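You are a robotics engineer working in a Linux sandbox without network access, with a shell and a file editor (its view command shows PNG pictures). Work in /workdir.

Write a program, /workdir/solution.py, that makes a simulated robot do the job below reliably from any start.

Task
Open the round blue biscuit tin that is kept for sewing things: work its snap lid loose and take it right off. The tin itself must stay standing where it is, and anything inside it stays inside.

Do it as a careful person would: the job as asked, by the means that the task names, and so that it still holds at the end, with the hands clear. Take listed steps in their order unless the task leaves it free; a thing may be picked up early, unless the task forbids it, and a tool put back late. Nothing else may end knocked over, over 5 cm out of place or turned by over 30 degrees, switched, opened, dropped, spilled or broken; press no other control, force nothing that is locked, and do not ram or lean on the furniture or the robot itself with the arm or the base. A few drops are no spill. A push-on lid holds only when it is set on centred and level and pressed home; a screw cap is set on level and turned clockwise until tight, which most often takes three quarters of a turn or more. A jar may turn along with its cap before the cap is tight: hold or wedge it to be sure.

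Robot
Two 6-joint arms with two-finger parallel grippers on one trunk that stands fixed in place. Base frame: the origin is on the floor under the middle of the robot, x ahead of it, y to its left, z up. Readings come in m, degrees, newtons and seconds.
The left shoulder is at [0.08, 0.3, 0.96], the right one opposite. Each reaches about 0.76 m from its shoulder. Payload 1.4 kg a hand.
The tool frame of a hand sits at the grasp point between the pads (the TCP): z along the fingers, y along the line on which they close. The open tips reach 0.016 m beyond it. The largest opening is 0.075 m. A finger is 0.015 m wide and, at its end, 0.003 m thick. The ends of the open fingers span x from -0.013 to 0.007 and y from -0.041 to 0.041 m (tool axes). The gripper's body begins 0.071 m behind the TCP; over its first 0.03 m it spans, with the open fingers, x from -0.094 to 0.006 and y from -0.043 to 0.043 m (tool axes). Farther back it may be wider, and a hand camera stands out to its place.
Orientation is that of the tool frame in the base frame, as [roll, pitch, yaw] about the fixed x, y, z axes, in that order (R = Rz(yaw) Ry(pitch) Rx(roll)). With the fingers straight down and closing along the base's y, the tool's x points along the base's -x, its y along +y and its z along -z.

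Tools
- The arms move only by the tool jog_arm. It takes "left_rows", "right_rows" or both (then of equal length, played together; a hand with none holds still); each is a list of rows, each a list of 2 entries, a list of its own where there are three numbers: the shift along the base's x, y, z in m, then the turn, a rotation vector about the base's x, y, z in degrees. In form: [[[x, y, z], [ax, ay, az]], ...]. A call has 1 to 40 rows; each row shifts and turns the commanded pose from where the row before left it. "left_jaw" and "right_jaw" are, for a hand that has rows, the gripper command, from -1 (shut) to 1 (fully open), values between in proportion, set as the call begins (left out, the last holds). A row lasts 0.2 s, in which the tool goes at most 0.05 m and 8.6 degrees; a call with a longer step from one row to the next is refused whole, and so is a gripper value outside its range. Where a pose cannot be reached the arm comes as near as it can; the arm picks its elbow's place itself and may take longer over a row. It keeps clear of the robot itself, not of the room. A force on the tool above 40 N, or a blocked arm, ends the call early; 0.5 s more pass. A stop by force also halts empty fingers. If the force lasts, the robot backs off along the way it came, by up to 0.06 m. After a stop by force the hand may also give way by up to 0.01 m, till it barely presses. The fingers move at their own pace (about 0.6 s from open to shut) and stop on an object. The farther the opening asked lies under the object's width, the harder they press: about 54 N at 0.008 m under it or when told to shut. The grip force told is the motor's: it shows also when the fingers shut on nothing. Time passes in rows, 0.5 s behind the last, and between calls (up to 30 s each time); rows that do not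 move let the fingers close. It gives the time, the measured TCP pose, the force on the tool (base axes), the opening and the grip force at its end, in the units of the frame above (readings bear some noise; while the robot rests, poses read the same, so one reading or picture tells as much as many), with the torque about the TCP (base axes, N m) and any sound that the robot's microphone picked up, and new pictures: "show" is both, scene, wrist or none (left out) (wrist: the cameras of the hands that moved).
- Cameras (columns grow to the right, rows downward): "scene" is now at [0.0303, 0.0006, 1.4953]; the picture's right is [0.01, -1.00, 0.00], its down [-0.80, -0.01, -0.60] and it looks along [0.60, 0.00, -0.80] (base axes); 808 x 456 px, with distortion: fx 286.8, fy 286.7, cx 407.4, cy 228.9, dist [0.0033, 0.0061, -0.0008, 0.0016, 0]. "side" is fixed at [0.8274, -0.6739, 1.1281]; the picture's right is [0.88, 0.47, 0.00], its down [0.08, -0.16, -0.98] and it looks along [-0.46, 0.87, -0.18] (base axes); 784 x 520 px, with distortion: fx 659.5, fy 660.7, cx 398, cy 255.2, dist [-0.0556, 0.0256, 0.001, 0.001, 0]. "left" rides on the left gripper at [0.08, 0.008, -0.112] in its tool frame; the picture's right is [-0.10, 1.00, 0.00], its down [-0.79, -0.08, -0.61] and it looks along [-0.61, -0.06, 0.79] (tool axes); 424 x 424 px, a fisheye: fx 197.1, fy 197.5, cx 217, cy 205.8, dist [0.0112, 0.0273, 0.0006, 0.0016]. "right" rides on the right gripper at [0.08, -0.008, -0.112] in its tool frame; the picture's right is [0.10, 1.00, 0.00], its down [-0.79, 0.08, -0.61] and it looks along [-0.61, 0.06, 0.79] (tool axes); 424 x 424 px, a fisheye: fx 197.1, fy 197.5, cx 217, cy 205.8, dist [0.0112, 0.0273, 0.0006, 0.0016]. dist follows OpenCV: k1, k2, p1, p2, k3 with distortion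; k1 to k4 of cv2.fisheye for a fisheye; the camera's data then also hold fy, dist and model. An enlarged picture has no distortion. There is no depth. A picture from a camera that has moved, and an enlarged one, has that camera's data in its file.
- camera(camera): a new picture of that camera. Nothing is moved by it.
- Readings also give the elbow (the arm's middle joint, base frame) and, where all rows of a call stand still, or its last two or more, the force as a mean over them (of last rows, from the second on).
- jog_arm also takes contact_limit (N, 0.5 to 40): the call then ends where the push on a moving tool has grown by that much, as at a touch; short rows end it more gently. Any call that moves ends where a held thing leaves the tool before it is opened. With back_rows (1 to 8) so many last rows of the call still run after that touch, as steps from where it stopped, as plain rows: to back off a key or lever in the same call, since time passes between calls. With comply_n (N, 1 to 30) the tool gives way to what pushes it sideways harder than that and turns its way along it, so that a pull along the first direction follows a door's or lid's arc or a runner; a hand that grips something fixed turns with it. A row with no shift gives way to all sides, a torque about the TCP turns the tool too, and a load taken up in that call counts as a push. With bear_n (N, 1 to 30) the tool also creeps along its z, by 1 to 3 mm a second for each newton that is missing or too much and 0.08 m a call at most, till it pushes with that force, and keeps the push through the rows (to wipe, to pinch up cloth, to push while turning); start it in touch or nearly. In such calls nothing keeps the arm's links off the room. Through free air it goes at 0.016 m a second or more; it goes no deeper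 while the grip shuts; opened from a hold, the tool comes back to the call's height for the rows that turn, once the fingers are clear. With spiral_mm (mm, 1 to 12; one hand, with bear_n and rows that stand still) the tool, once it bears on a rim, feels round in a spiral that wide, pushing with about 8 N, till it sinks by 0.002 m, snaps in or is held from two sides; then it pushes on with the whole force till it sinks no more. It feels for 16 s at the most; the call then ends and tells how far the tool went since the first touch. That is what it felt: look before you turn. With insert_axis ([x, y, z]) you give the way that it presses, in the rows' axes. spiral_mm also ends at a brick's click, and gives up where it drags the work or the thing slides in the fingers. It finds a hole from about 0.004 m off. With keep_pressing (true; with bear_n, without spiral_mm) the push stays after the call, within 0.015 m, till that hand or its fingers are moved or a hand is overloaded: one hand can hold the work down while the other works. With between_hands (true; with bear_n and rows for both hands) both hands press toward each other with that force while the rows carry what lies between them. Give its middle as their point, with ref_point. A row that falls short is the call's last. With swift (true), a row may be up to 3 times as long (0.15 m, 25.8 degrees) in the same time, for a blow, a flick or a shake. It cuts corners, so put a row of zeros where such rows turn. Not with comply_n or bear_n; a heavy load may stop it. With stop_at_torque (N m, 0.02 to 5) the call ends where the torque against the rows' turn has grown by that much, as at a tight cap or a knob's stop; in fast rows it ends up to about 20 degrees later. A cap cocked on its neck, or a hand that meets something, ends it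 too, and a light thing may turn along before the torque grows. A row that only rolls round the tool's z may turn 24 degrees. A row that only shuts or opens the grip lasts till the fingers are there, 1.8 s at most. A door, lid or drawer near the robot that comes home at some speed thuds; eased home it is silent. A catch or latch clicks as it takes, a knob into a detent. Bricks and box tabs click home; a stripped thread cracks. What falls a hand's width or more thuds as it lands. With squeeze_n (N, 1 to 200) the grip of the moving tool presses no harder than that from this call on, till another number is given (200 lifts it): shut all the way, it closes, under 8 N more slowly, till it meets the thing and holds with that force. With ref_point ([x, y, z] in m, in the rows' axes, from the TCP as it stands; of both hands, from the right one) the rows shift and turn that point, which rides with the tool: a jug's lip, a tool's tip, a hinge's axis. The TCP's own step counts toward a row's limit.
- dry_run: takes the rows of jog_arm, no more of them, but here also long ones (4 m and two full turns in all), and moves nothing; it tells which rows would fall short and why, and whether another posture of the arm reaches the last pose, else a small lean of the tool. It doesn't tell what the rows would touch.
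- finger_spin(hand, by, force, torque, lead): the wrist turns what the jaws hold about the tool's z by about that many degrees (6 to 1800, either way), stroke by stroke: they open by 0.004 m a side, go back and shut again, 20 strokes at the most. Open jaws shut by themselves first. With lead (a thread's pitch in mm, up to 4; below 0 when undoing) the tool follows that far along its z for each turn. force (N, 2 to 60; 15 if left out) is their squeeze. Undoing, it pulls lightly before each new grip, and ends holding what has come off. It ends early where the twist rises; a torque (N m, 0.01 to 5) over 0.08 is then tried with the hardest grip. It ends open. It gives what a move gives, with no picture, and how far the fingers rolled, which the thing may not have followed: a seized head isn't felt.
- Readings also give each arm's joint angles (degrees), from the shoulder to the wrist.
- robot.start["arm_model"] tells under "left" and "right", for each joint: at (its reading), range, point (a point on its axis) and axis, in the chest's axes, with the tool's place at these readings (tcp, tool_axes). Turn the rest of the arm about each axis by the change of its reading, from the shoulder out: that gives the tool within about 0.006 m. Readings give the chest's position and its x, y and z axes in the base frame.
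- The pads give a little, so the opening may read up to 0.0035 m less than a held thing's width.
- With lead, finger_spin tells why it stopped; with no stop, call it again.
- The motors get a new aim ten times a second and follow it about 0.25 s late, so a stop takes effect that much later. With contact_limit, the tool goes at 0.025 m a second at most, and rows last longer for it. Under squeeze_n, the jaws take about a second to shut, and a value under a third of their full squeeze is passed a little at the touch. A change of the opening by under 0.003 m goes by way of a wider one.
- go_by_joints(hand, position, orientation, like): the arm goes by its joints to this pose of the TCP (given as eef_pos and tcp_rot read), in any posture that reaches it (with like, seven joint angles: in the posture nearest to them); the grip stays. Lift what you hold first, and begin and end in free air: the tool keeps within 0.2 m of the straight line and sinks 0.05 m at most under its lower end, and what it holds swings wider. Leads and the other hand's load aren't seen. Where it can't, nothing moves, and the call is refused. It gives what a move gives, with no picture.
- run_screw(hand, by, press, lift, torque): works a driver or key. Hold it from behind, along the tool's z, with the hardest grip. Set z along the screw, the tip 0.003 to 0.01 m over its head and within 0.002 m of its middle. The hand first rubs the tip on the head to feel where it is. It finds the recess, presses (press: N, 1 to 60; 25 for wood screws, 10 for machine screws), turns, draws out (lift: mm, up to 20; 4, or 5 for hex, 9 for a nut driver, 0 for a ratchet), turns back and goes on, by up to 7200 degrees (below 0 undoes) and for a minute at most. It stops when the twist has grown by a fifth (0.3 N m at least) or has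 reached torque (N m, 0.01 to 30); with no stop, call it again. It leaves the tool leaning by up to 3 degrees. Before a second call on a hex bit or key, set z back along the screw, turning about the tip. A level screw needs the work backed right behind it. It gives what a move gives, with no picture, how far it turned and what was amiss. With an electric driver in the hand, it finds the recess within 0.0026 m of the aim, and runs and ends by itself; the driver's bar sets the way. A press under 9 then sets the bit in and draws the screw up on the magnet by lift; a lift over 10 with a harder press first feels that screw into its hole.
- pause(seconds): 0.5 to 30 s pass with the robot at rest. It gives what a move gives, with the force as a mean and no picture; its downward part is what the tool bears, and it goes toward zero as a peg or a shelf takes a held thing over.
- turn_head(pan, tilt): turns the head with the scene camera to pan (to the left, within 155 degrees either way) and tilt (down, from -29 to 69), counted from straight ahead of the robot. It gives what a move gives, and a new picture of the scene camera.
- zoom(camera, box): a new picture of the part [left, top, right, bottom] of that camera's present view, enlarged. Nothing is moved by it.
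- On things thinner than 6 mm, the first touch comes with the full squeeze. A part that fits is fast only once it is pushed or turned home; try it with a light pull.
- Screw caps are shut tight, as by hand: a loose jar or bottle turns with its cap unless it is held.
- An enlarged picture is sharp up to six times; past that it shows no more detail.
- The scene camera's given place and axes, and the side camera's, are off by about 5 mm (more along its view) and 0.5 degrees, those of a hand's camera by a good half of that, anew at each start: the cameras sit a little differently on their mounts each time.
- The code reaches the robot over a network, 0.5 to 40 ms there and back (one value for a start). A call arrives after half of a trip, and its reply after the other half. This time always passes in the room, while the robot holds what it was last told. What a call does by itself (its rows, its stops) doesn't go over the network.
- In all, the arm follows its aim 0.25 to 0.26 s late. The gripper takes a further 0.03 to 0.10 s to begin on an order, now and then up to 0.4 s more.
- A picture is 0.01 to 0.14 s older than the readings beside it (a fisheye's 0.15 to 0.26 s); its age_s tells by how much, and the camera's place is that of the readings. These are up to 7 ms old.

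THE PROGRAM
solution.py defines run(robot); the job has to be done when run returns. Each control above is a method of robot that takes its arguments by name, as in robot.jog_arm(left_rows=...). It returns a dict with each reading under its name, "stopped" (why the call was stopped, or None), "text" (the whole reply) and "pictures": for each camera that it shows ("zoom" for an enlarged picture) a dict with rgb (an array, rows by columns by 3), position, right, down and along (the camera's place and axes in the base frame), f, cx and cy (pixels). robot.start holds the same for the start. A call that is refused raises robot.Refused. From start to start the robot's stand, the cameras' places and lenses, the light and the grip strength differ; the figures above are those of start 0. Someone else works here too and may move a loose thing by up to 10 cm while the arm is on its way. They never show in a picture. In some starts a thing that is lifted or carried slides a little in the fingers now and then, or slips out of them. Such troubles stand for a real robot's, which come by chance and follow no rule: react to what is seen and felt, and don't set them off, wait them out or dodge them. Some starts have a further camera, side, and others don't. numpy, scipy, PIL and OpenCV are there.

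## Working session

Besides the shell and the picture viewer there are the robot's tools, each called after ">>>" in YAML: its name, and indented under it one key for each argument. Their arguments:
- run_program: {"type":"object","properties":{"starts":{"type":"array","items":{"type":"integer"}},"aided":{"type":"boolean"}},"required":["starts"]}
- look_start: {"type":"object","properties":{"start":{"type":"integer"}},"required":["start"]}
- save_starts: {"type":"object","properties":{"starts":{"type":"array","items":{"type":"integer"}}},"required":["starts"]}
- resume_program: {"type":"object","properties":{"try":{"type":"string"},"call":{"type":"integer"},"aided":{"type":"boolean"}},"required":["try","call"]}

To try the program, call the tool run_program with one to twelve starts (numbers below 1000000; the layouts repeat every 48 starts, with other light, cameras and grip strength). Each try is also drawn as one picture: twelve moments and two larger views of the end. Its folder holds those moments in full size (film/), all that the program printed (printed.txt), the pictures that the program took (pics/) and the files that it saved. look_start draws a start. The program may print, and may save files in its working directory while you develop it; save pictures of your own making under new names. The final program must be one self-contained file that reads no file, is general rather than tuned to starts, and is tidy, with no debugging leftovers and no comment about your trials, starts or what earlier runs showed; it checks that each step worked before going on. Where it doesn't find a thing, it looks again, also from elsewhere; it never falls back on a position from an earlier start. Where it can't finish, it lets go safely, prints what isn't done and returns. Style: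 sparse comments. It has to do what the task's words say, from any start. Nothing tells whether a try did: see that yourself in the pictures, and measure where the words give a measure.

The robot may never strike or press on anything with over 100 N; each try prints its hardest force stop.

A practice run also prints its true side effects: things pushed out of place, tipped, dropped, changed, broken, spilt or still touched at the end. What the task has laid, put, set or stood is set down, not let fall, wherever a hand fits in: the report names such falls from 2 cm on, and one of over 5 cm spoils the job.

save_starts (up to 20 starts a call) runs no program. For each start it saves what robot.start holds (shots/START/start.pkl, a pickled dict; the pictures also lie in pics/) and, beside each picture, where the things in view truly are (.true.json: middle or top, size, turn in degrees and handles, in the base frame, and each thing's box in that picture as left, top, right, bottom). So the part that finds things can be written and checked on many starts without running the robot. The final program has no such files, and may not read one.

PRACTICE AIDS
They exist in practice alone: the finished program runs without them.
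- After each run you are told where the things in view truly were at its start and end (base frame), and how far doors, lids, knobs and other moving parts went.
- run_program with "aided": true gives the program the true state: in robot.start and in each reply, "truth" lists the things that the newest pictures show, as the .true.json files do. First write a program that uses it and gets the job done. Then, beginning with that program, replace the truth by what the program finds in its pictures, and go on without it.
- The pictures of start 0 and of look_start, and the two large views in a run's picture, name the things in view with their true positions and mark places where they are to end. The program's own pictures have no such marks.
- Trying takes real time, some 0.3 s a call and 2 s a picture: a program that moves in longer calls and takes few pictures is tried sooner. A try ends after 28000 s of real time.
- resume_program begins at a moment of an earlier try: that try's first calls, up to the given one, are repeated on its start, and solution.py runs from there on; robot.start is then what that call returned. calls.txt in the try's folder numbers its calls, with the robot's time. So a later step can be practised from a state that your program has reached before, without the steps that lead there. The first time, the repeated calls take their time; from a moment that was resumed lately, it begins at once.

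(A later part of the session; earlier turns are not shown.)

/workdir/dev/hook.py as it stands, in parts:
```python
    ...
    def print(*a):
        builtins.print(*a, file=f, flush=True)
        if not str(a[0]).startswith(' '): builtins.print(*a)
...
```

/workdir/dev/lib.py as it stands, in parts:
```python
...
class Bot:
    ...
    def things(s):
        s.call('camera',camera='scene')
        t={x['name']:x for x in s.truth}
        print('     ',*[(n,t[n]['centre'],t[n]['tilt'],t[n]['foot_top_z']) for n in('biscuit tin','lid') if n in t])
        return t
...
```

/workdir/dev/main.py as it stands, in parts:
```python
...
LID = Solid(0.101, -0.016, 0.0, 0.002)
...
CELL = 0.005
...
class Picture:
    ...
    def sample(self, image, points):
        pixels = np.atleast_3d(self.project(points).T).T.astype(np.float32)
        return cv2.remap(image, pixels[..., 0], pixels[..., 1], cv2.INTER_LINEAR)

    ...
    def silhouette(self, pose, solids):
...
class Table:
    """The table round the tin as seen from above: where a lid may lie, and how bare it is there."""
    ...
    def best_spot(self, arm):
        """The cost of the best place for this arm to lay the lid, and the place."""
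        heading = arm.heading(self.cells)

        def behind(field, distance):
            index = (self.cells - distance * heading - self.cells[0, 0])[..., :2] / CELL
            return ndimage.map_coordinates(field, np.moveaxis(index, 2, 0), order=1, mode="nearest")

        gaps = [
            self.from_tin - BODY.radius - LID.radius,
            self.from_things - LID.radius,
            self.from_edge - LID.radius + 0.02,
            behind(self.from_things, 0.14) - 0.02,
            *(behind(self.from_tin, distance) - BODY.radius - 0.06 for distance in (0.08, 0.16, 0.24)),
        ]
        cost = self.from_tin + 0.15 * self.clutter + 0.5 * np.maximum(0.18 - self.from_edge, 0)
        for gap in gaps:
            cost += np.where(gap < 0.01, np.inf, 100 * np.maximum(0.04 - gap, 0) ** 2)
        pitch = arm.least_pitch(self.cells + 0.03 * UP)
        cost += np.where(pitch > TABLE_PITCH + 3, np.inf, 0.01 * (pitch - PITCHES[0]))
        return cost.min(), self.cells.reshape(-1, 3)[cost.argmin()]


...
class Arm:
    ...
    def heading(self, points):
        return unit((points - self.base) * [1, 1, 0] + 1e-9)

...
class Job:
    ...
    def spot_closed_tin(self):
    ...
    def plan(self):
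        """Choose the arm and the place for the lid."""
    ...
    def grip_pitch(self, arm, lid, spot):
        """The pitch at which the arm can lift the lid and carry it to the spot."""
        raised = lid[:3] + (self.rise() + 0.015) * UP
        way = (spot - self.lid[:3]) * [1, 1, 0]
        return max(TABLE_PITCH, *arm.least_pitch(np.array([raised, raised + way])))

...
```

>>> run_program:
  starts: [5798,14439,27304,31049,48186,52027,66044,73917,84382,91247,250083,777601]

```text
start 5798: the program ran to its end; ended at 54 s after 48 calls; force stops 0; side effects: none; picture: runs/019_start5798/film.png
truly, at the start (base frame, m): biscuit tin middle [0.643, -0.035, 0.842], turned -45.0 degrees; clothes brush middle [0.378, 0.173, 0.816], turned -33.0 degrees; curved ruler middle [0.708, 0.461, 0.801], turned -52.0 degrees; lid middle [0.643, -0.035, 0.888], turned -45.0 degrees
truly, at the end (base frame, m): biscuit tin middle [0.638, -0.031, 0.842], turned -45.0 degrees; clothes brush middle [0.378, 0.173, 0.816], turned -33.0 degrees; lid middle [0.627, 0.197, 0.817], turned -25.0 degrees; pattern weight middle [0.649, -0.07, 0.823], turned -45.0 degrees; pattern weight middle [0.599, -0.02, 0.823], turned -45.0 degrees; curved ruler middle [0.708, 0.461, 0.801], turned -52.0 degrees; pattern weight middle [0.666, -0.002, 0.823], turned -45.0 degrees
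Done: the lid is off and lies beside the tin.

start 14439: the program ran to its end; ended at 53 s after 47 calls; force stops 0; side effects: none; picture: runs/019_start14439/film.png
truly, at the start (base frame, m): biscuit tin middle [0.714, 0.035, 0.842], turned -45.0 degrees; clothes brush middle [0.449, 0.244, 0.816], turned -33.0 degrees; lid middle [0.714, 0.035, 0.888], turned -45.0 degrees; curved ruler middle [0.778, 0.532, 0.801], turned -52.0 degrees
truly, at the end (base frame, m): biscuit tin middle [0.71, 0.038, 0.842], turned -45.0 degrees; clothes brush middle [0.449, 0.244, 0.816], turned -33.0 degrees; lid middle [0.719, 0.268, 0.817], turned -25.0 degrees; pattern weight middle [0.671, 0.048, 0.823], turned -45.0 degrees; pattern weight middle [0.721, -0.001, 0.823], turned -45.0 degrees
Done: the lid is off and lies beside the tin.

start 27304: the program ran to its end; ended at 52 s after 47 calls; force stops 0; side effects: none; picture: runs/019_start27304/film.png
truly, at the start (base frame, m): biscuit tin middle [0.679, 0.0, 0.842], turned -45.0 degrees; clothes brush middle [0.414, 0.209, 0.816], turned -33.0 degrees; curved ruler middle [0.743, 0.497, 0.801], turned -52.0 degrees; lid middle [0.679, 0.0, 0.888], turned -45.0 degrees
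truly, at the end (base frame, m): biscuit tin middle [0.674, 0.001, 0.842], turned -45.0 degrees; clothes brush middle [0.414, 0.209, 0.816], turned -33.0 degrees; lid middle [0.7, 0.227, 0.817], turned -27.0 degrees; pattern weight middle [0.685, -0.038, 0.823], turned -45.0 degrees; pattern weight middle [0.636, 0.012, 0.823], turned -45.0 degrees; curved ruler middle [0.743, 0.497, 0.801], turned -52.0 degrees
Done: the lid is off and lies beside the tin.

start 31049: the program ran to its end; ended at 58 s after 51 calls; force stops 0; side effects: none; picture: runs/019_start31049/film.png
truly, at the start (base frame, m): biscuit tin middle [0.714, 0.035, 0.842], turned -45.0 degrees; clothes brush middle [0.449, 0.244, 0.816], turned -33.0 degrees; lid middle [0.714, 0.035, 0.888], turned -45.0 degrees; curved ruler middle [0.778, 0.532, 0.801], turned -52.0 degrees
truly, at the end (base frame, m): biscuit tin middle [0.711, 0.037, 0.842], turned -45.0 degrees; clothes brush middle [0.449, 0.244, 0.816], turned -33.0 degrees; lid middle [0.728, 0.267, 0.817], turned -25.0 degrees; pattern weight middle [0.672, 0.048, 0.823], turned -45.0 degrees; pattern weight middle [0.722, -0.002, 0.823], turned -45.0 degrees
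Done: the lid is off and lies beside the tin.

start 48186: the program ran to its end; ended at 56 s after 50 calls; force stops 0; side effects: none; picture: runs/019_start48186/film.png
truly, at the start (base frame, m): biscuit tin middle [0.679, 0.0, 0.842], turned -45.0 degrees; clothes brush middle [0.414, 0.209, 0.816], turned -33.0 degrees; curved ruler middle [0.743, 0.497, 0.801], turned -52.0 degrees; lid middle [0.679, 0.0, 0.888], turned -45.0 degrees
truly, at the end (base frame, m): biscuit tin middle [0.675, 0.001, 0.842], turned -45.0 degrees; clothes brush middle [0.414, 0.209, 0.816], turned -33.0 degrees; lid middle [0.69, 0.231, 0.817], turned -26.0 degrees; pattern weight middle [0.686, -0.037, 0.823], turned -45.0 degrees; pattern weight middle [0.636, 0.012, 0.823], turned -45.0 degrees; curved ruler middle [0.743, 0.497, 0.801], turned -52.0 degrees
Done: the lid is off and lies beside the tin.

start 52027: the program ran to its end; ended at 52 s after 47 calls; force stops 0; side effects: none; picture: runs/019_start52027/film.png
truly, at the start (base frame, m): biscuit tin middle [0.714, 0.035, 0.842], turned -45.0 degrees; clothes brush middle [0.449, 0.244, 0.816], turned -33.0 degrees; lid middle [0.714, 0.035, 0.888], turned -45.0 degrees; curved ruler middle [0.778, 0.532, 0.801], turned -52.0 degrees
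truly, at the end (base frame, m): biscuit tin middle [0.708, 0.037, 0.842], turned -45.0 degrees; clothes brush middle [0.449, 0.244, 0.816], turned -33.0 degrees; lid middle [0.712, 0.267, 0.817], turned -27.0 degrees; pattern weight middle [0.67, 0.047, 0.823], turned -45.0 degrees; pattern weight middle [0.719, -0.002, 0.823], turned -45.0 degrees
Done: the lid is off and lies beside the tin.

start 66044: the program ran to its end; ended at 53 s after 48 calls; force stops 0; side effects: none; picture: runs/019_start66044/film.png
truly, at the start (base frame, m): biscuit tin middle [0.679, 0.0, 0.842], turned -45.0 degrees; clothes brush middle [0.414, 0.209, 0.816], turned -33.0 degrees; curved ruler middle [0.743, 0.497, 0.801], turned -52.0 degrees; lid middle [0.679, 0.0, 0.888], turned -45.0 degrees
truly, at the end (base frame, m): biscuit tin middle [0.676, 0.0, 0.842], turned -45.0 degrees; clothes brush middle [0.414, 0.209, 0.816], turned -33.0 degrees; lid middle [0.677, 0.227, 0.817], turned -27.0 degrees; pattern weight middle [0.687, -0.039, 0.823], turned -45.0 degrees; pattern weight middle [0.637, 0.011, 0.823], turned -45.0 degrees; curved ruler middle [0.743, 0.497, 0.801], turned -52.0 degrees
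Done: the lid is off and lies beside the tin.

start 73917: the program ran to its end; ended at 54 s after 48 calls; force stops 0; side effects: none; picture: runs/019_start73917/film.png
truly, at the start (base frame, m): biscuit tin middle [0.679, 0.0, 0.842], turned -45.0 degrees; clothes brush middle [0.414, 0.209, 0.816], turned -33.0 degrees; curved ruler middle [0.743, 0.497, 0.801], turned -52.0 degrees; lid middle [0.679, 0.0, 0.888], turned -45.0 degrees
truly, at the end (base frame, m): biscuit tin middle [0.675, 0.001, 0.842], turned -45.0 degrees; clothes brush middle [0.414, 0.209, 0.816], turned -33.0 degrees; lid middle [0.702, 0.233, 0.817], turned -25.0 degrees; pattern weight middle [0.685, -0.037, 0.823], turned -45.0 degrees; pattern weight middle [0.636, 0.012, 0.823], turned -45.0 degrees; curved ruler middle [0.743, 0.497, 0.801], turned -52.0 degrees; pattern weight middle [0.703, 0.03, 0.823], turned -45.0 degrees
Done: the lid is off and lies beside the tin.

start 84382: the program ran to its end; ended at 53 s after 48 calls; force stops 0; side effects: none; picture: runs/019_start84382/film.png
truly, at the start (base frame, m): biscuit tin middle [0.679, 0.0, 0.842], turned -45.0 degrees; clothes brush middle [0.414, 0.209, 0.816], turned -33.0 degrees; curved ruler middle [0.743, 0.497, 0.801], turned -52.0 degrees; lid middle [0.679, 0.0, 0.888], turned -45.0 degrees
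truly, at the end (base frame, m): biscuit tin middle [0.675, 0.001, 0.842], turned -45.0 degrees; clothes brush middle [0.414, 0.209, 0.816], turned -33.0 degrees; lid middle [0.676, 0.228, 0.817], turned -26.0 degrees; pattern weight middle [0.686, -0.037, 0.823], turned -45.0 degrees; pattern weight middle [0.636, 0.012, 0.823], turned -45.0 degrees; curved ruler middle [0.743, 0.497, 0.801], turned -52.0 degrees
Done: the lid is off and lies beside the tin.

start 91247: the program ran to its end; ended at 55 s after 49 calls; force stops 0; side effects: none; picture: runs/019_start91247/film.png
truly, at the start (base frame, m): biscuit tin middle [0.679, 0.0, 0.842], turned -45.0 degrees; clothes brush middle [0.414, 0.209, 0.816], turned -33.0 degrees; curved ruler middle [0.743, 0.497, 0.801], turned -52.0 degrees; lid middle [0.679, 0.0, 0.888], turned -45.0 degrees
truly, at the end (base frame, m): biscuit tin middle [0.676, 0.001, 0.842], turned -45.0 degrees; clothes brush middle [0.414, 0.209, 0.816], turned -33.0 degrees; lid middle [0.701, 0.234, 0.817], turned -23.0 degrees; pattern weight middle [0.687, -0.038, 0.823], turned -45.0 degrees; pattern weight middle [0.638, 0.012, 0.823], turned -45.0 degrees; curved ruler middle [0.743, 0.497, 0.801], turned -52.0 degrees; pattern weight middle [0.705, 0.029, 0.823], turned -45.0 degrees
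Done: the lid is off and lies beside the tin.

start 250083: the program ran to its end; ended at 56 s after 49 calls; force stops 0; side effects: none; picture: runs/019_start250083/film.png
truly, at the start (base frame, m): biscuit tin middle [0.714, 0.035, 0.842], turned -45.0 degrees; clothes brush middle [0.449, 0.244, 0.816], turned -33.0 degrees; lid middle [0.714, 0.035, 0.888], turned -45.0 degrees; curved ruler middle [0.778, 0.532, 0.801], turned -52.0 degrees
truly, at the end (base frame, m): biscuit tin middle [0.711, 0.037, 0.842], turned -45.0 degrees; clothes brush middle [0.449, 0.244, 0.816], turned -33.0 degrees; lid middle [0.72, 0.269, 0.817], turned -24.0 degrees; pattern weight middle [0.672, 0.047, 0.823], turned -45.0 degrees; pattern weight middle [0.722, -0.002, 0.823], turned -45.0 degrees
Done: the lid is off and lies beside the tin.

start 777601: the program ran to its end; ended at 54 s after 49 calls; force stops 0; side effects: none; picture: runs/019_start777601/film.png
truly, at the start (base frame, m): biscuit tin middle [0.679, -0.071, 0.842], turned -45.0 degrees; clothes brush middle [0.414, 0.138, 0.816], turned -33.0 degrees; curved ruler middle [0.743, 0.426, 0.801], turned -52.0 degrees; lid middle [0.679, -0.071, 0.888], turned -45.0 degrees
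truly, at the end (base frame, m): biscuit tin middle [0.676, -0.07, 0.842], turned -45.0 degrees; clothes brush middle [0.414, 0.138, 0.816], turned -33.0 degrees; lid middle [0.636, 0.155, 0.817], turned -27.0 degrees; pattern weight middle [0.637, -0.059, 0.823], turned -45.0 degrees; pattern weight middle [0.686, -0.109, 0.823], turned -45.0 degrees; curved ruler middle [0.743, 0.426, 0.801], turned -52.0 degrees; pattern weight middle [0.704, -0.042, 0.823], turned -45.0 degrees
Done: the lid is off and lies beside the tin.
```

```bash
cd /workdir && ls runs/019_start14439/pics | tail -6; python3 - <<'E'
import glob
from PIL import Image, ImageDraw
ds=sorted(glob.glob('runs/019_*'),key=lambda d:int(d.split('start')[1]))
W=Image.new('RGB',(3*480,4*300))
for i,d in enumerate(ds):
    f=sorted(glob.glob(d+'/pics/*zoom*.png')+glob.glob(d+'/pics/*zoom*.jpg'))[-2]
    m=Image.open(f).convert('RGB').crop((70,80,550,380)); ImageDraw.Draw(m).text((3,3),d,fill=(255,255,0)); W.paste(m,(480*(i%3),300*(i//3)))
W.save('/tmp/m.png')
E
md5sum solution.py
```

```text
054_scene.json
054_scene.png
055_zoom.json
055_zoom.png
056_zoom.json
056_zoom.png
85ebea0cba9c602aa24dbfedfb0da79b  solution.py
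```

View /tmp/m.png

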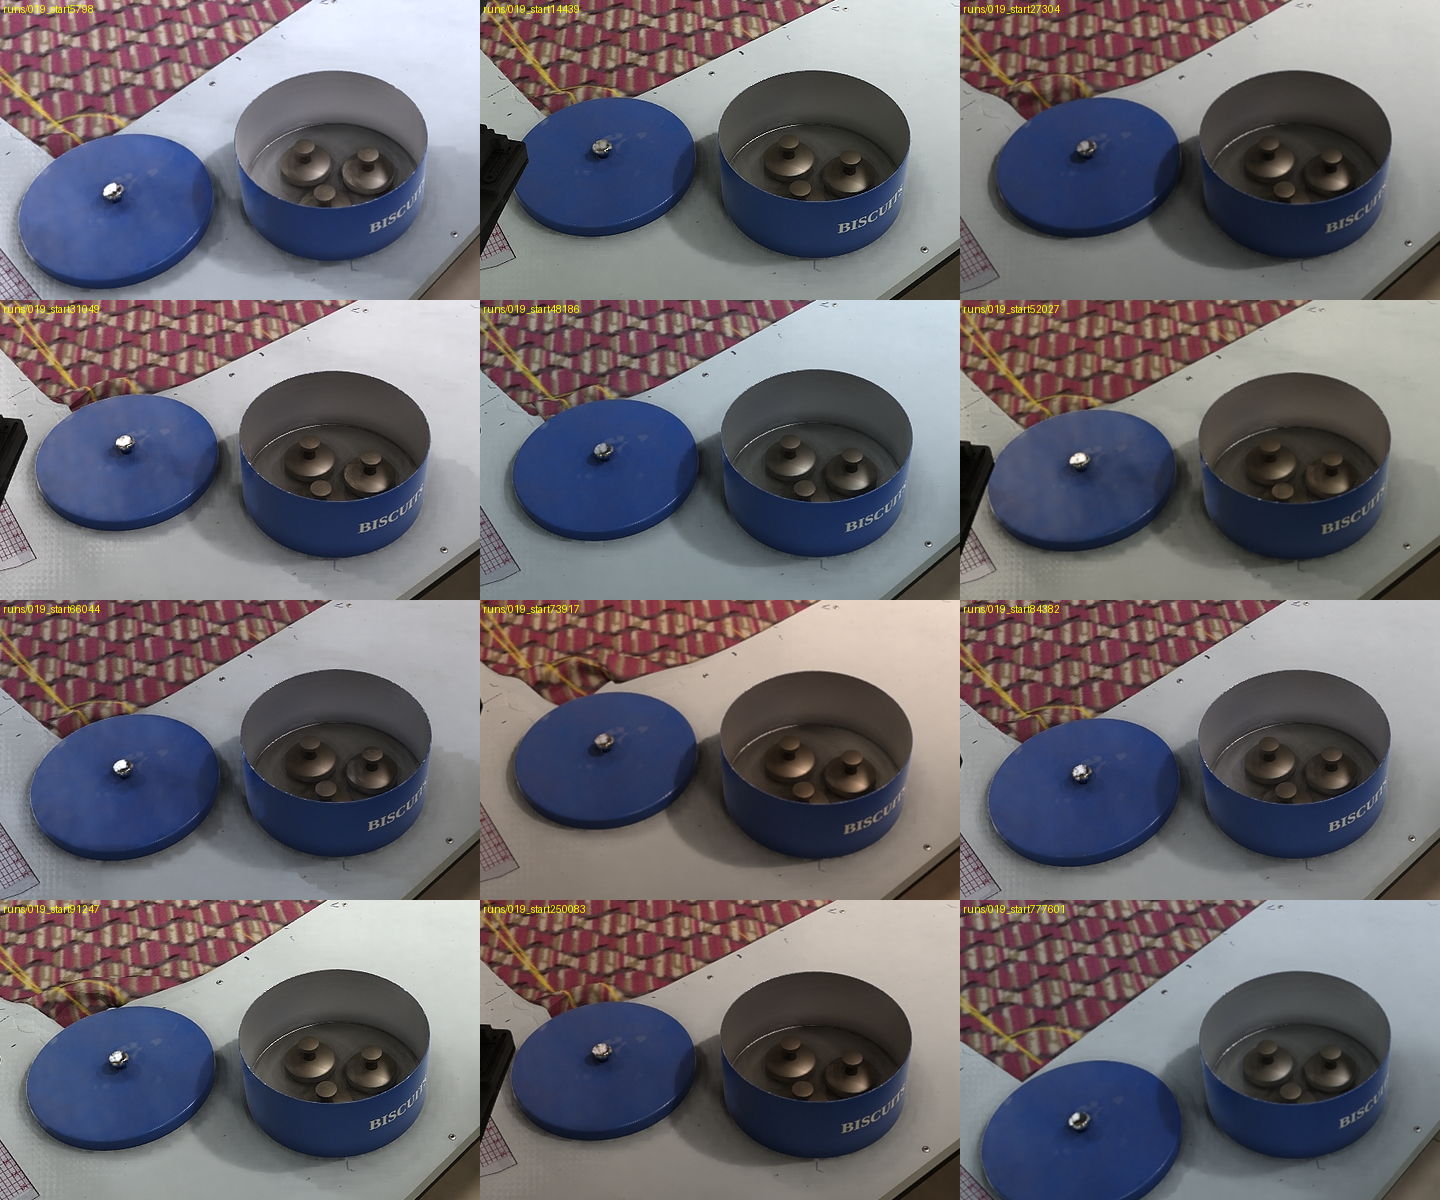

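```bash
cd /workdir && ls runs/019_start73917/pics | grep png | tr '\n' ' '; ls runs/019_start73917/film; python3 - <<'E'
import glob,json,sys,numpy as np,cv2
sys.path.insert(0,'dev')
from main import *
from PIL import Image, ImageDraw
rows=[]
for n in (73917,91247,27304):
    d=f'runs/019_start{n}'
    zs=sorted(glob.glob(d+'/pics/*zoom.png')); sc=sorted(glob.glob(d+'/pics/*scene.png'))
    row=[]
    for f in (zs[0],zs[-2],zs[-1]):
        j=json.load(open(f[:-4]+'.json')); j['rgb']=np.array(Image.open(f).convert('RGB')); P=Picture(j)
        x,y=np.meshgrid(np.linspace(1.0,.62,400),np.linspace(.47,.02,470),indexing='ij')
        im=Image.fromarray(P.sample(P.rgb,np.dstack([x,y,0*x+.8]))); ImageDraw.Draw(im).text((3,3),f[5:],fill=(255,255,0)); row.append(np.array(im))
    rows.append(np.hstack(row))
Image.fromarray(np.vstack(rows)).save('/tmp/m.png')
E
```

```text
000_left.png 000_right.png 000_scene.png 000_side.png 001_scene.png 002_scene.png 003_zoom.png 007_left.png 009_zoom.png 010_left.png 034_zoom.png 055_scene.png 056_zoom.png 057_zoom.png 00_0s.png
01_0s.png
02_2s.png
03_13s.png
04_18s.png
05_23s.png
06_29s.png
07_34s.png
08_40s.png
09_54s.png
10_54s.png
11_54s.png
```

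View /tmp/m.png

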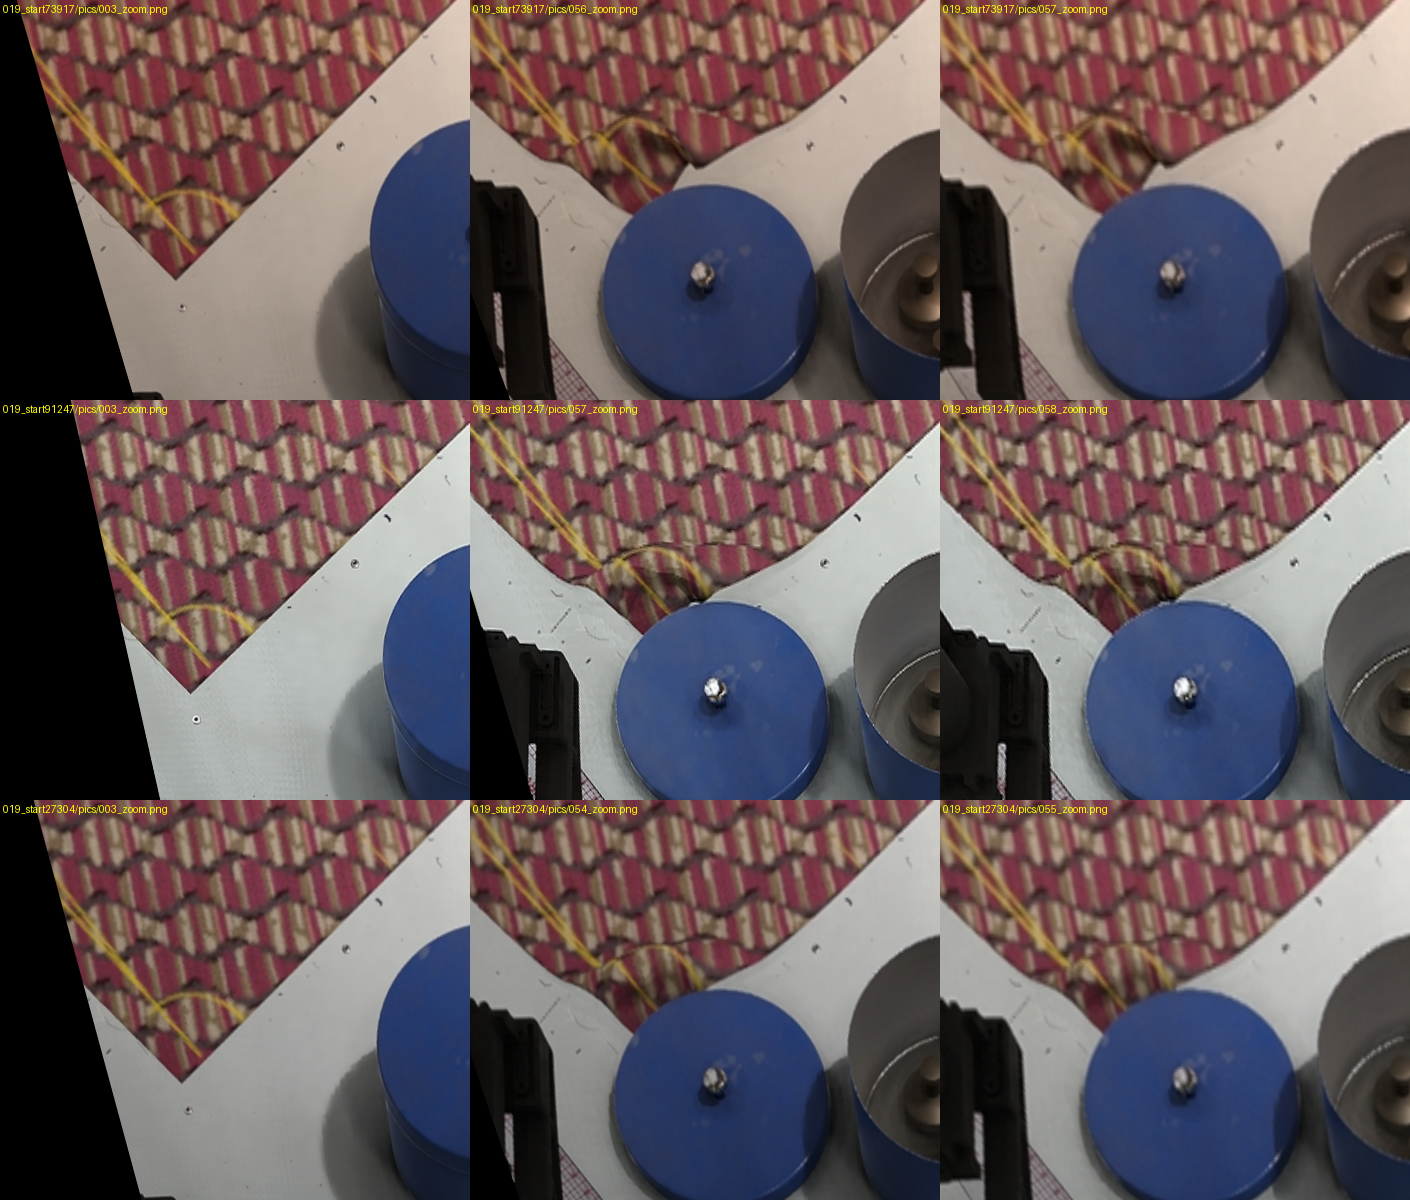

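```bash
cd /workdir && cp solution.py dev/main_v3.py && cat dev/t4.py; sed -n '/^class Table/,/^class Link/p' dev/main.py | head -40
```

```text
import sys,pickle,json,numpy as np
sys.path.insert(0,'dev')
from main import *
np.set_printoptions(precision=3,suppress=True,linewidth=200)
class R: pass
for n in range(48):
    r=R(); r.start=pickle.load(open(f'shots/{n}/start.pkl','rb')); j=Job(r); j.scene=Picture(r.start['pictures']['scene'])
    j.tin=j.lid=j.spot_closed_tin(); T=Table(j.scene,j.tin,j.scene.silhouette(j.lid,j.solids))
    o=[T.best_spot(a) for a in j.arms]; a,s=j.plan()
    print(n,a.side[0],(s-j.tin[:3])[:2],'%.2f %.2f'%(o[0][0],o[1][0]),j.grip_pitch(a,j.lid,s),end=' | ' if n%3<2 else '\n')
class Table:
    """The table round the tin as seen from above: where a lid may lie, and how bare it is there."""

    def __init__(self, picture, tin, covered):
        self.cells = tin[:3] + BODY.bottom * UP + grid(0.45, CELL)
        self.from_tin = np.linalg.norm(self.cells[..., :2] - tin[:2], axis=2)
        view = picture.sample(cv2.GaussianBlur(picture.rgb.astype(np.float32), (0, 0), 0.6), self.cells)
        around = view[(self.from_tin > 0.12) & (self.from_tin < 0.24)]
        view /= np.median(around[around.min(1) >= np.percentile(around.min(1), 60)], 0)
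        bright = view.mean(2)
        colour = np.ptp(view, axis=2) / (bright + 0.15)
        smooth = self.blur(bright, 0.008)
        grain = self.blur(np.abs(bright - smooth), 0.014) / (smooth + 0.1)

        hidden = self.grown(picture.sample(covered, self.cells), 0.015)
        patterned = (self.blur(colour, 0.015) > 0.21) & (grain > 0.035) & (smooth > 0.25) & ~hidden
        cloth = self.grown(self.opened(patterned, 0.08), 0.035)
        bare = self.opened(colour / 0.25 + np.maximum(0.9 - bright, 0) / 0.35 < 1, 0.02)
        labels = ndimage.label(bare | cloth | hidden)[0]
        surface = (labels == labels.flat[self.from_tin.argmin()]) & ~hidden
        top = np.zeros(surface.shape, np.uint8)
        if surface.any():
            cv2.fillConvexPoly(top, cv2.convexHull(cv2.findNonZero(surface.astype(np.uint8))), 1)

        things = self.opened((colour > 0.3) & ~cloth & ~hidden, 0.005) & (top > 0)
        self.from_things = ndimage.distance_transform_edt(~things) * CELL if things.any() else self.from_tin + 1
        self.from_edge = ndimage.distance_transform_edt(np.pad(top, 1))[1:-1, 1:-1] * CELL
        doubt = np.where(hidden, 0.3, (colour > 0.2) * 1.0 + (bright < 0.3) * 2.0)
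        footprint = self.disc(LID.radius + 0.01).astype(float)
        self.clutter = cv2.filter2D(doubt, -1, footprint / footprint.sum())

    @staticmethod
    def disc(radius):
        return cv2.getStructuringElement(cv2.MORPH_ELLIPSE, (2 * round(radius / CELL) + 1,) * 2)

    @staticmethod
    def blur(image, radius):
        return cv2.GaussianBlur(image, (0, 0), radius / CELL)

    def opened(self, mask, radius):
```

```bash
cd /workdir && python3 - <<'E'
s=open('dev/main.py').read()
def rep(a,b):
    global s
    assert s.count(a)==1,(a,s.count(a)); s=s.replace(a,b)
rep('''        things = self.opened((colour > 0.3) & ~cloth & ~hidden, 0.005) & (top > 0)
        self.from_things = ndimage.distance_transform_edt(~things) * CELL if things.any() else self.from_tin + 1
''','''        coloured = self.opened((colour > 0.3) & ~hidden, 0.005) & (top > 0)
        self.from_things = self.distance_from(coloured & ~cloth)
        self.from_cloth = self.distance_from(coloured & cloth)
''')
rep('''    def opened(self, mask, radius):
''','''    @staticmethod
    def distance_from(mask):
        return ndimage.distance_transform_edt(~mask) * CELL if mask.any() else np.ones(mask.shape)

    def opened(self, mask, radius):
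''')
rep('''        for gap in gaps:
''','''        cost += 100 * np.clip(LID.radius + 0.045 - self.from_cloth, 0, 0.07) ** 2  # a lid set on cloth rucks it up
        for gap in gaps:
''')
open('dev/main.py','w').write(s)
E
cat > dev/t13.py <<'E'
import sys,pickle,json,numpy as np,importlib
sys.path.insert(0,'dev')
M=importlib.import_module(sys.argv[1] if len(sys.argv)>1 else 'main'); globals().update({k:v for k,v in vars(M).items() if k[0]!='_'})
from PIL import Image
np.set_printoptions(precision=3,suppress=True,linewidth=200)
class R: pass
by={};tiles={}
for n in range(48):
    r=R(); r.start=pickle.load(open(f'shots/{n}/start.pkl','rb')); j=Job(r); j.scene=Picture(r.start['pictures']['scene'])
    j.tin=j.lid=j.spot_closed_tin(); T=Table(j.scene,j.tin,j.scene.silhouette(j.lid,j.solids))
    a,s=j.plan(); d=(s-j.tin[:3])[:2]
    import glob; tr=json.load(open(glob.glob(f'shots/{n}/pics/*scene*.true.json')[0])); tr=tr if isinstance(tr,list) else tr.get('things',tr)
    key=tuple([t for t in tr if t['name']=='lid'][0]['centre'][:2])
    h=a.heading(s)[:2]; cam=d-0.14*h; b=np.array([-0.265,0.209]); u=np.array([np.cos(-.576),np.sin(-.576)]); seg=lambda p:np.linalg.norm(p-b-u*np.clip((p-b)@u,-.06,.06))-.03
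    by.setdefault(key,[]).append([*d,np.linalg.norm(d-[0.056,0.30])-.101,np.linalg.norm(d)-.199,seg(d)-.101,seg(cam),j.grip_pitch(a,j.lid,s),a.side=='left',T.best_spot(a)[0]])
    if len(tiles.setdefault(key,[]))<2:
        im=j.scene.sample(j.scene.rgb,T.cells).copy(); im[T.from_things==0]=(0,255,0)
        if hasattr(T,'from_cloth'): im[T.from_cloth==0]=im[T.from_cloth==0]//2+np.uint8([0,0,120])
        im=cv2.resize(im,None,fx=3,fy=3,interpolation=cv2.INTER_NEAREST); f=lambda p:tuple(int(v) for v in ((p+.45)/CELL*3+1)[::-1])
        cv2.circle(im,f(d),61,(255,0,0),1); cv2.circle(im,f(cam),12,(255,255,0),1); tiles[key].append(im[::-1,::-1][120:480,:300])
print('dx dy cloth tin brush cam-brush pitch left cost')
for k,v in by.items(): v=np.array(v); print(k,len(v),'\n  min',v.min(0),'\n  max',v.max(0))
Image.fromarray(np.hstack([np.vstack(t) for t in tiles.values()])).save('/tmp/m.png')
E
python3 dev/t13.py main_v3; python3 dev/t13.py
```

```text
dx dy cloth tin brush cam-brush pitch left cost
(0.608, 0.0) 5 
  min [-0.01   0.23  -0.026  0.031  0.081  0.067 57.     1.     0.262] 
  max [ 0.03   0.23  -0.005  0.033  0.12   0.097 57.     1.     0.269]
(0.679, -0.071) 6 
  min [-0.045  0.23   0.014  0.034  0.047  0.063 70.     1.     0.237] 
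  max [-0.035  0.23   0.022  0.035  0.057  0.066 76.     1.     0.237]
(0.643, -0.035) 10 
  min [-0.035  0.23   0.003  0.032  0.057  0.059 57.     1.     0.237] 
  max [-0.025  0.235  0.014  0.037  0.068  0.066 57.     1.     0.243]
(0.714, 0.035) 12 
  min [-0.01   0.23  -0.015  0.031  0.081  0.059 63.     1.     0.253] 
  max [ 0.005  0.235 -0.005  0.036  0.095  0.069 68.     1.     0.278]
(0.679, 0.0) 15 
  min [-0.015  0.23  -0.022  0.031  0.076  0.061 57.     1.     0.242] 
  max [ 0.02   0.235 -0.001  0.036  0.11   0.088 64.     1.     0.255]
dx dy cloth tin brush cam-brush pitch left cost
(0.608, 0.0) 5 
  min [-0.055  0.23   0.022  0.035  0.039  0.043 57.     1.     0.321] 
  max [-0.045  0.235  0.028  0.042  0.047  0.047 57.     1.     0.33 ]
(0.679, -0.071) 6 
  min [-0.055  0.23   0.026  0.036  0.037  0.056 70.     1.     0.249] 
  max [-0.05   0.23   0.03   0.037  0.042  0.059 76.     1.     0.261]
(0.643, -0.035) 10 
  min [-0.055  0.225  0.026  0.033  0.036  0.046 57.     1.     0.259] 
  max [-0.05   0.235  0.033  0.042  0.042  0.053 57.     1.     0.283]
(0.714, 0.035) 12 
  min [-0.05   0.23   0.014  0.034  0.044  0.037 63.     1.     0.373] 
  max [-0.035  0.235  0.023  0.041  0.057  0.042 68.     1.     0.427]
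(0.679, 0.0) 15 
  min [-0.055  0.225  0.022  0.03   0.037  0.038 57.     1.     0.306] 
  max [-0.045  0.24   0.03   0.047  0.047  0.047 64.     1.     0.352]
```

View /tmp/m.png

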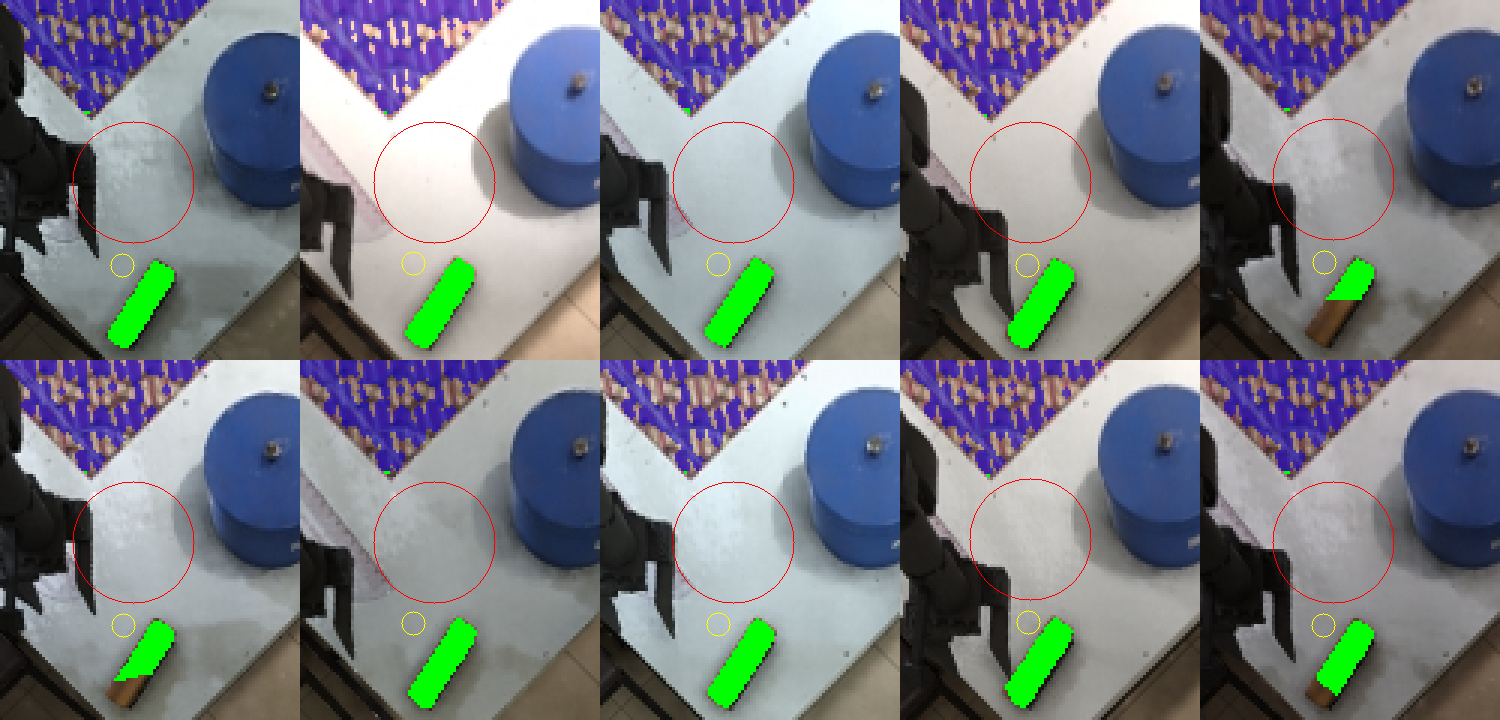

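```bash
cd /workdir && cp dev/main.py solution.py && python3 -c "import solution" && awk 'length>120' solution.py; md5sum solution.py
```

```text
1a70010b93e3727bc32e6feaa9d2410e  solution.py
```

>>> run_program:
  starts: [3001,3002,3003,3004,3005,3006,3007,3008,3009,3010,3011,3012]

```text
start 3001: the program ran to its end; ended at 54 s after 48 calls; force stops 0; side effects: none; picture: runs/020_start3001/film.png
truly, at the start (base frame, m): biscuit tin middle [0.679, -0.071, 0.842], turned -45.0 degrees; clothes brush middle [0.414, 0.138, 0.816], turned -33.0 degrees; curved ruler middle [0.743, 0.426, 0.801], turned -52.0 degrees; lid middle [0.679, -0.071, 0.888], turned -45.0 degrees
truly, at the end (base frame, m): biscuit tin middle [0.677, -0.07, 0.842], turned -45.0 degrees; clothes brush middle [0.414, 0.138, 0.816], turned -33.0 degrees; lid middle [0.632, 0.166, 0.818], turned -31.0 degrees; pattern weight middle [0.638, -0.06, 0.823], turned -45.0 degrees; pattern weight middle [0.688, -0.109, 0.823], turned -45.0 degrees; curved ruler middle [0.743, 0.426, 0.801], turned -52.0 degrees; pattern weight middle [0.705, -0.042, 0.823], turned -45.0 degrees
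Done: the lid is off and lies beside the tin.

start 3002: the program ran to its end; ended at 50 s after 45 calls; force stops 0; side effects: none; picture: runs/020_start3002/film.png
truly, at the start (base frame, m): biscuit tin middle [0.643, -0.035, 0.842], turned -45.0 degrees; clothes brush middle [0.378, 0.173, 0.816], turned -33.0 degrees; curved ruler middle [0.708, 0.461, 0.801], turned -52.0 degrees; lid middle [0.643, -0.035, 0.888], turned -45.0 degrees
truly, at the end (base frame, m): biscuit tin middle [0.641, -0.035, 0.842], turned -45.0 degrees; clothes brush middle [0.378, 0.173, 0.816], turned -33.0 degrees; lid middle [0.601, 0.192, 0.817], turned -26.0 degrees; pattern weight middle [0.652, -0.074, 0.823], turned -45.0 degrees; pattern weight middle [0.603, -0.024, 0.823], turned -45.0 degrees; curved ruler middle [0.708, 0.461, 0.801], turned -52.0 degrees; pattern weight middle [0.67, -0.006, 0.823], turned -45.0 degrees
Done: the lid is off and lies beside the tin.

start 3003: the program ran to its end; ended at 55 s after 48 calls; force stops 0; side effects: none; picture: runs/020_start3003/film.png
truly, at the start (base frame, m): biscuit tin middle [0.714, 0.035, 0.842], turned -45.0 degrees; clothes brush middle [0.449, 0.244, 0.816], turned -33.0 degrees; lid middle [0.714, 0.035, 0.888], turned -45.0 degrees; curved ruler middle [0.778, 0.532, 0.801], turned -52.0 degrees
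truly, at the end (base frame, m): biscuit tin middle [0.712, 0.036, 0.842], turned -45.0 degrees; clothes brush middle [0.449, 0.244, 0.816], turned -33.0 degrees; lid middle [0.679, 0.268, 0.817], turned -26.0 degrees; pattern weight middle [0.673, 0.046, 0.823], turned -45.0 degrees; pattern weight middle [0.722, -0.003, 0.823], turned -45.0 degrees
Done: the lid is off and lies beside the tin.

start 3004: the program ran to its end; ended at 49 s after 43 calls; force stops 0; side effects: none; picture: runs/020_start3004/film.png
truly, at the start (base frame, m): biscuit tin middle [0.679, 0.0, 0.842], turned -45.0 degrees; clothes brush middle [0.414, 0.209, 0.816], turned -33.0 degrees; curved ruler middle [0.743, 0.497, 0.801], turned -52.0 degrees; lid middle [0.679, 0.0, 0.888], turned -45.0 degrees
truly, at the end (base frame, m): biscuit tin middle [0.678, -0.001, 0.842], turned -45.0 degrees; clothes brush middle [0.414, 0.209, 0.816], turned -33.0 degrees; lid middle [0.636, 0.226, 0.817], turned -27.0 degrees; pattern weight middle [0.689, -0.039, 0.823], turned -45.0 degrees; pattern weight middle [0.639, 0.01, 0.823], turned -45.0 degrees; curved ruler middle [0.743, 0.497, 0.801], turned -52.0 degrees
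Done: the lid is off and lies beside the tin.

start 3005: the program ran to its end; ended at 51 s after 45 calls; force stops 0; side effects: none; picture: runs/020_start3005/film.png
truly, at the start (base frame, m): biscuit tin middle [0.643, -0.035, 0.842], turned -45.0 degrees; clothes brush middle [0.378, 0.173, 0.816], turned -33.0 degrees; curved ruler middle [0.708, 0.461, 0.801], turned -52.0 degrees; lid middle [0.643, -0.035, 0.888], turned -45.0 degrees
truly, at the end (base frame, m): biscuit tin middle [0.64, -0.034, 0.842], turned -45.0 degrees; clothes brush middle [0.378, 0.173, 0.816], turned -33.0 degrees; lid middle [0.598, 0.182, 0.817], turned -27.0 degrees; pattern weight middle [0.651, -0.072, 0.823], turned -45.0 degrees; pattern weight middle [0.601, -0.023, 0.823], turned -45.0 degrees; curved ruler middle [0.708, 0.461, 0.801], turned -52.0 degrees; pattern weight middle [0.669, -0.005, 0.823], turned -45.0 degrees
Done: the lid is off and lies beside the tin.

start 3006: the program ran to its end; ended at 55 s after 49 calls; force stops 0; side effects: none; picture: runs/020_start3006/film.png
truly, at the start (base frame, m): biscuit tin middle [0.714, 0.035, 0.842], turned -45.0 degrees; clothes brush middle [0.449, 0.244, 0.816], turned -33.0 degrees; lid middle [0.714, 0.035, 0.888], turned -45.0 degrees; curved ruler middle [0.778, 0.532, 0.801], turned -52.0 degrees
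truly, at the end (base frame, m): biscuit tin middle [0.711, 0.036, 0.842], turned -45.0 degrees; clothes brush middle [0.449, 0.244, 0.816], turned -33.0 degrees; lid middle [0.673, 0.275, 0.818], turned -26.0 degrees; pattern weight middle [0.672, 0.047, 0.823], turned -45.0 degrees; pattern weight middle [0.722, -0.003, 0.823], turned -45.0 degrees
Done: the lid is off and lies beside the tin.

start 3007: the program ran to its end; ended at 54 s after 49 calls; force stops 0; side effects: none; picture: runs/020_start3007/film.png
truly, at the start (base frame, m): biscuit tin middle [0.679, 0.0, 0.842], turned -45.0 degrees; clothes brush middle [0.414, 0.209, 0.816], turned -33.0 degrees; curved ruler middle [0.743, 0.497, 0.801], turned -52.0 degrees; lid middle [0.679, 0.0, 0.888], turned -45.0 degrees
truly, at the end (base frame, m): biscuit tin middle [0.675, 0.002, 0.842], turned -45.0 degrees; clothes brush middle [0.414, 0.209, 0.816], turned -33.0 degrees; lid middle [0.636, 0.228, 0.817], turned -26.0 degrees; pattern weight middle [0.685, -0.037, 0.823], turned -45.0 degrees; pattern weight middle [0.636, 0.012, 0.823], turned -45.0 degrees; curved ruler middle [0.743, 0.497, 0.801], turned -52.0 degrees
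Done: the lid is off and lies beside the tin.

start 3008: the program ran to its end; ended at 54 s after 47 calls; force stops 0; side effects: none; picture: runs/020_start3008/film.png
truly, at the start (base frame, m): biscuit tin middle [0.643, -0.035, 0.842], turned -45.0 degrees; clothes brush middle [0.378, 0.173, 0.816], turned -33.0 degrees; curved ruler middle [0.708, 0.461, 0.801], turned -52.0 degrees; lid middle [0.643, -0.035, 0.888], turned -45.0 degrees
truly, at the end (base frame, m): biscuit tin middle [0.639, -0.032, 0.842], turned -45.0 degrees; clothes brush middle [0.378, 0.173, 0.816], turned -33.0 degrees; lid middle [0.603, 0.191, 0.817], turned -26.0 degrees; pattern weight middle [0.65, -0.071, 0.823], turned -45.0 degrees; pattern weight middle [0.6, -0.022, 0.823], turned -45.0 degrees; curved ruler middle [0.708, 0.461, 0.801], turned -52.0 degrees; pattern weight middle [0.667, -0.004, 0.823], turned -45.0 degrees
Done: the lid is off and lies beside the tin.

start 3009: the program ran to its end; ended at 53 s after 48 calls; force stops 0; side effects: none; picture: runs/020_start3009/film.png
truly, at the start (base frame, m): biscuit tin middle [0.714, 0.035, 0.842], turned -45.0 degrees; clothes brush middle [0.449, 0.244, 0.816], turned -33.0 degrees; lid middle [0.714, 0.035, 0.888], turned -45.0 degrees; curved ruler middle [0.778, 0.532, 0.801], turned -52.0 degrees
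truly, at the end (base frame, m): biscuit tin middle [0.712, 0.036, 0.842], turned -45.0 degrees; clothes brush middle [0.449, 0.244, 0.816], turned -33.0 degrees; lid middle [0.678, 0.266, 0.817], turned -27.0 degrees; pattern weight middle [0.673, 0.047, 0.823], turned -45.0 degrees; pattern weight middle [0.723, -0.003, 0.823], turned -45.0 degrees
Done: the lid is off and lies beside the tin.

start 3010: the program ran to its end; ended at 57 s after 52 calls; force stops 0; side effects: none; picture: runs/020_start3010/film.png
truly, at the start (base frame, m): biscuit tin middle [0.679, 0.0, 0.842], turned -45.0 degrees; clothes brush middle [0.414, 0.209, 0.816], turned -33.0 degrees; curved ruler middle [0.743, 0.497, 0.801], turned -52.0 degrees; lid middle [0.679, 0.0, 0.888], turned -45.0 degrees
truly, at the end (base frame, m): biscuit tin middle [0.674, 0.002, 0.842], turned -45.0 degrees; clothes brush middle [0.414, 0.209, 0.816], turned -33.0 degrees; lid middle [0.644, 0.229, 0.817], turned -27.0 degrees; pattern weight middle [0.684, -0.037, 0.823], turned -45.0 degrees; pattern weight middle [0.635, 0.012, 0.823], turned -45.0 degrees; curved ruler middle [0.743, 0.497, 0.801], turned -52.0 degrees
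Done: the lid is off and lies beside the tin.

start 3011: the program ran to its end; ended at 52 s after 46 calls; force stops 0; side effects: none; picture: runs/020_start3011/film.png
truly, at the start (base frame, m): biscuit tin middle [0.643, -0.035, 0.842], turned -45.0 degrees; clothes brush middle [0.378, 0.173, 0.816], turned -33.0 degrees; curved ruler middle [0.708, 0.461, 0.801], turned -52.0 degrees; lid middle [0.643, -0.035, 0.888], turned -45.0 degrees
truly, at the end (base frame, m): biscuit tin middle [0.64, -0.034, 0.842], turned -45.0 degrees; clothes brush middle [0.378, 0.173, 0.816], turned -33.0 degrees; lid middle [0.599, 0.19, 0.817], turned -26.0 degrees; pattern weight middle [0.65, -0.073, 0.823], turned -45.0 degrees; pattern weight middle [0.601, -0.024, 0.823], turned -45.0 degrees; curved ruler middle [0.708, 0.461, 0.801], turned -52.0 degrees; pattern weight middle [0.668, -0.006, 0.823], turned -45.0 degrees
Done: the lid is off and lies beside the tin.

start 3012: the program ran to its end; ended at 56 s after 50 calls; force stops 0; side effects: none; picture: runs/020_start3012/film.png
truly, at the start (base frame, m): biscuit tin middle [0.714, 0.035, 0.842], turned -45.0 degrees; clothes brush middle [0.449, 0.244, 0.816], turned -33.0 degrees; lid middle [0.714, 0.035, 0.888], turned -45.0 degrees; curved ruler middle [0.778, 0.532, 0.801], turned -52.0 degrees
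truly, at the end (base frame, m): biscuit tin middle [0.709, 0.037, 0.842], turned -45.0 degrees; clothes brush middle [0.449, 0.244, 0.816], turned -33.0 degrees; lid middle [0.679, 0.259, 0.817], turned -27.0 degrees; pattern weight middle [0.67, 0.047, 0.823], turned -45.0 degrees; pattern weight middle [0.72, -0.002, 0.823], turned -45.0 degrees
Done: the lid is off and lies beside the tin.
```

```bash
cd /workdir && cat > dev/ends.py <<'E'
import glob,json,sys,numpy as np,cv2
sys.path.insert(0,'dev')
from main import *
from PIL import Image, ImageDraw
ds=sorted(glob.glob(sys.argv[1]),key=lambda d:int(d.split('start')[1]))
W=Image.new('RGB',(3*480,4*340))
for i,d in enumerate(ds):
    f=sorted(glob.glob(d+'/pics/*zoom.png'))[-1]
    m=Image.open(f).convert('RGB').crop((130,110,500,372)).resize((480,340),Image.LANCZOS); ImageDraw.Draw(m).text((3,3),d,fill=(255,255,0)); W.paste(m,(480*(i%3),340*(i//3)))
W.save('/tmp/m.png')
E
python3 dev/ends.py 'runs/020_*'
```

```text
(no output)
```

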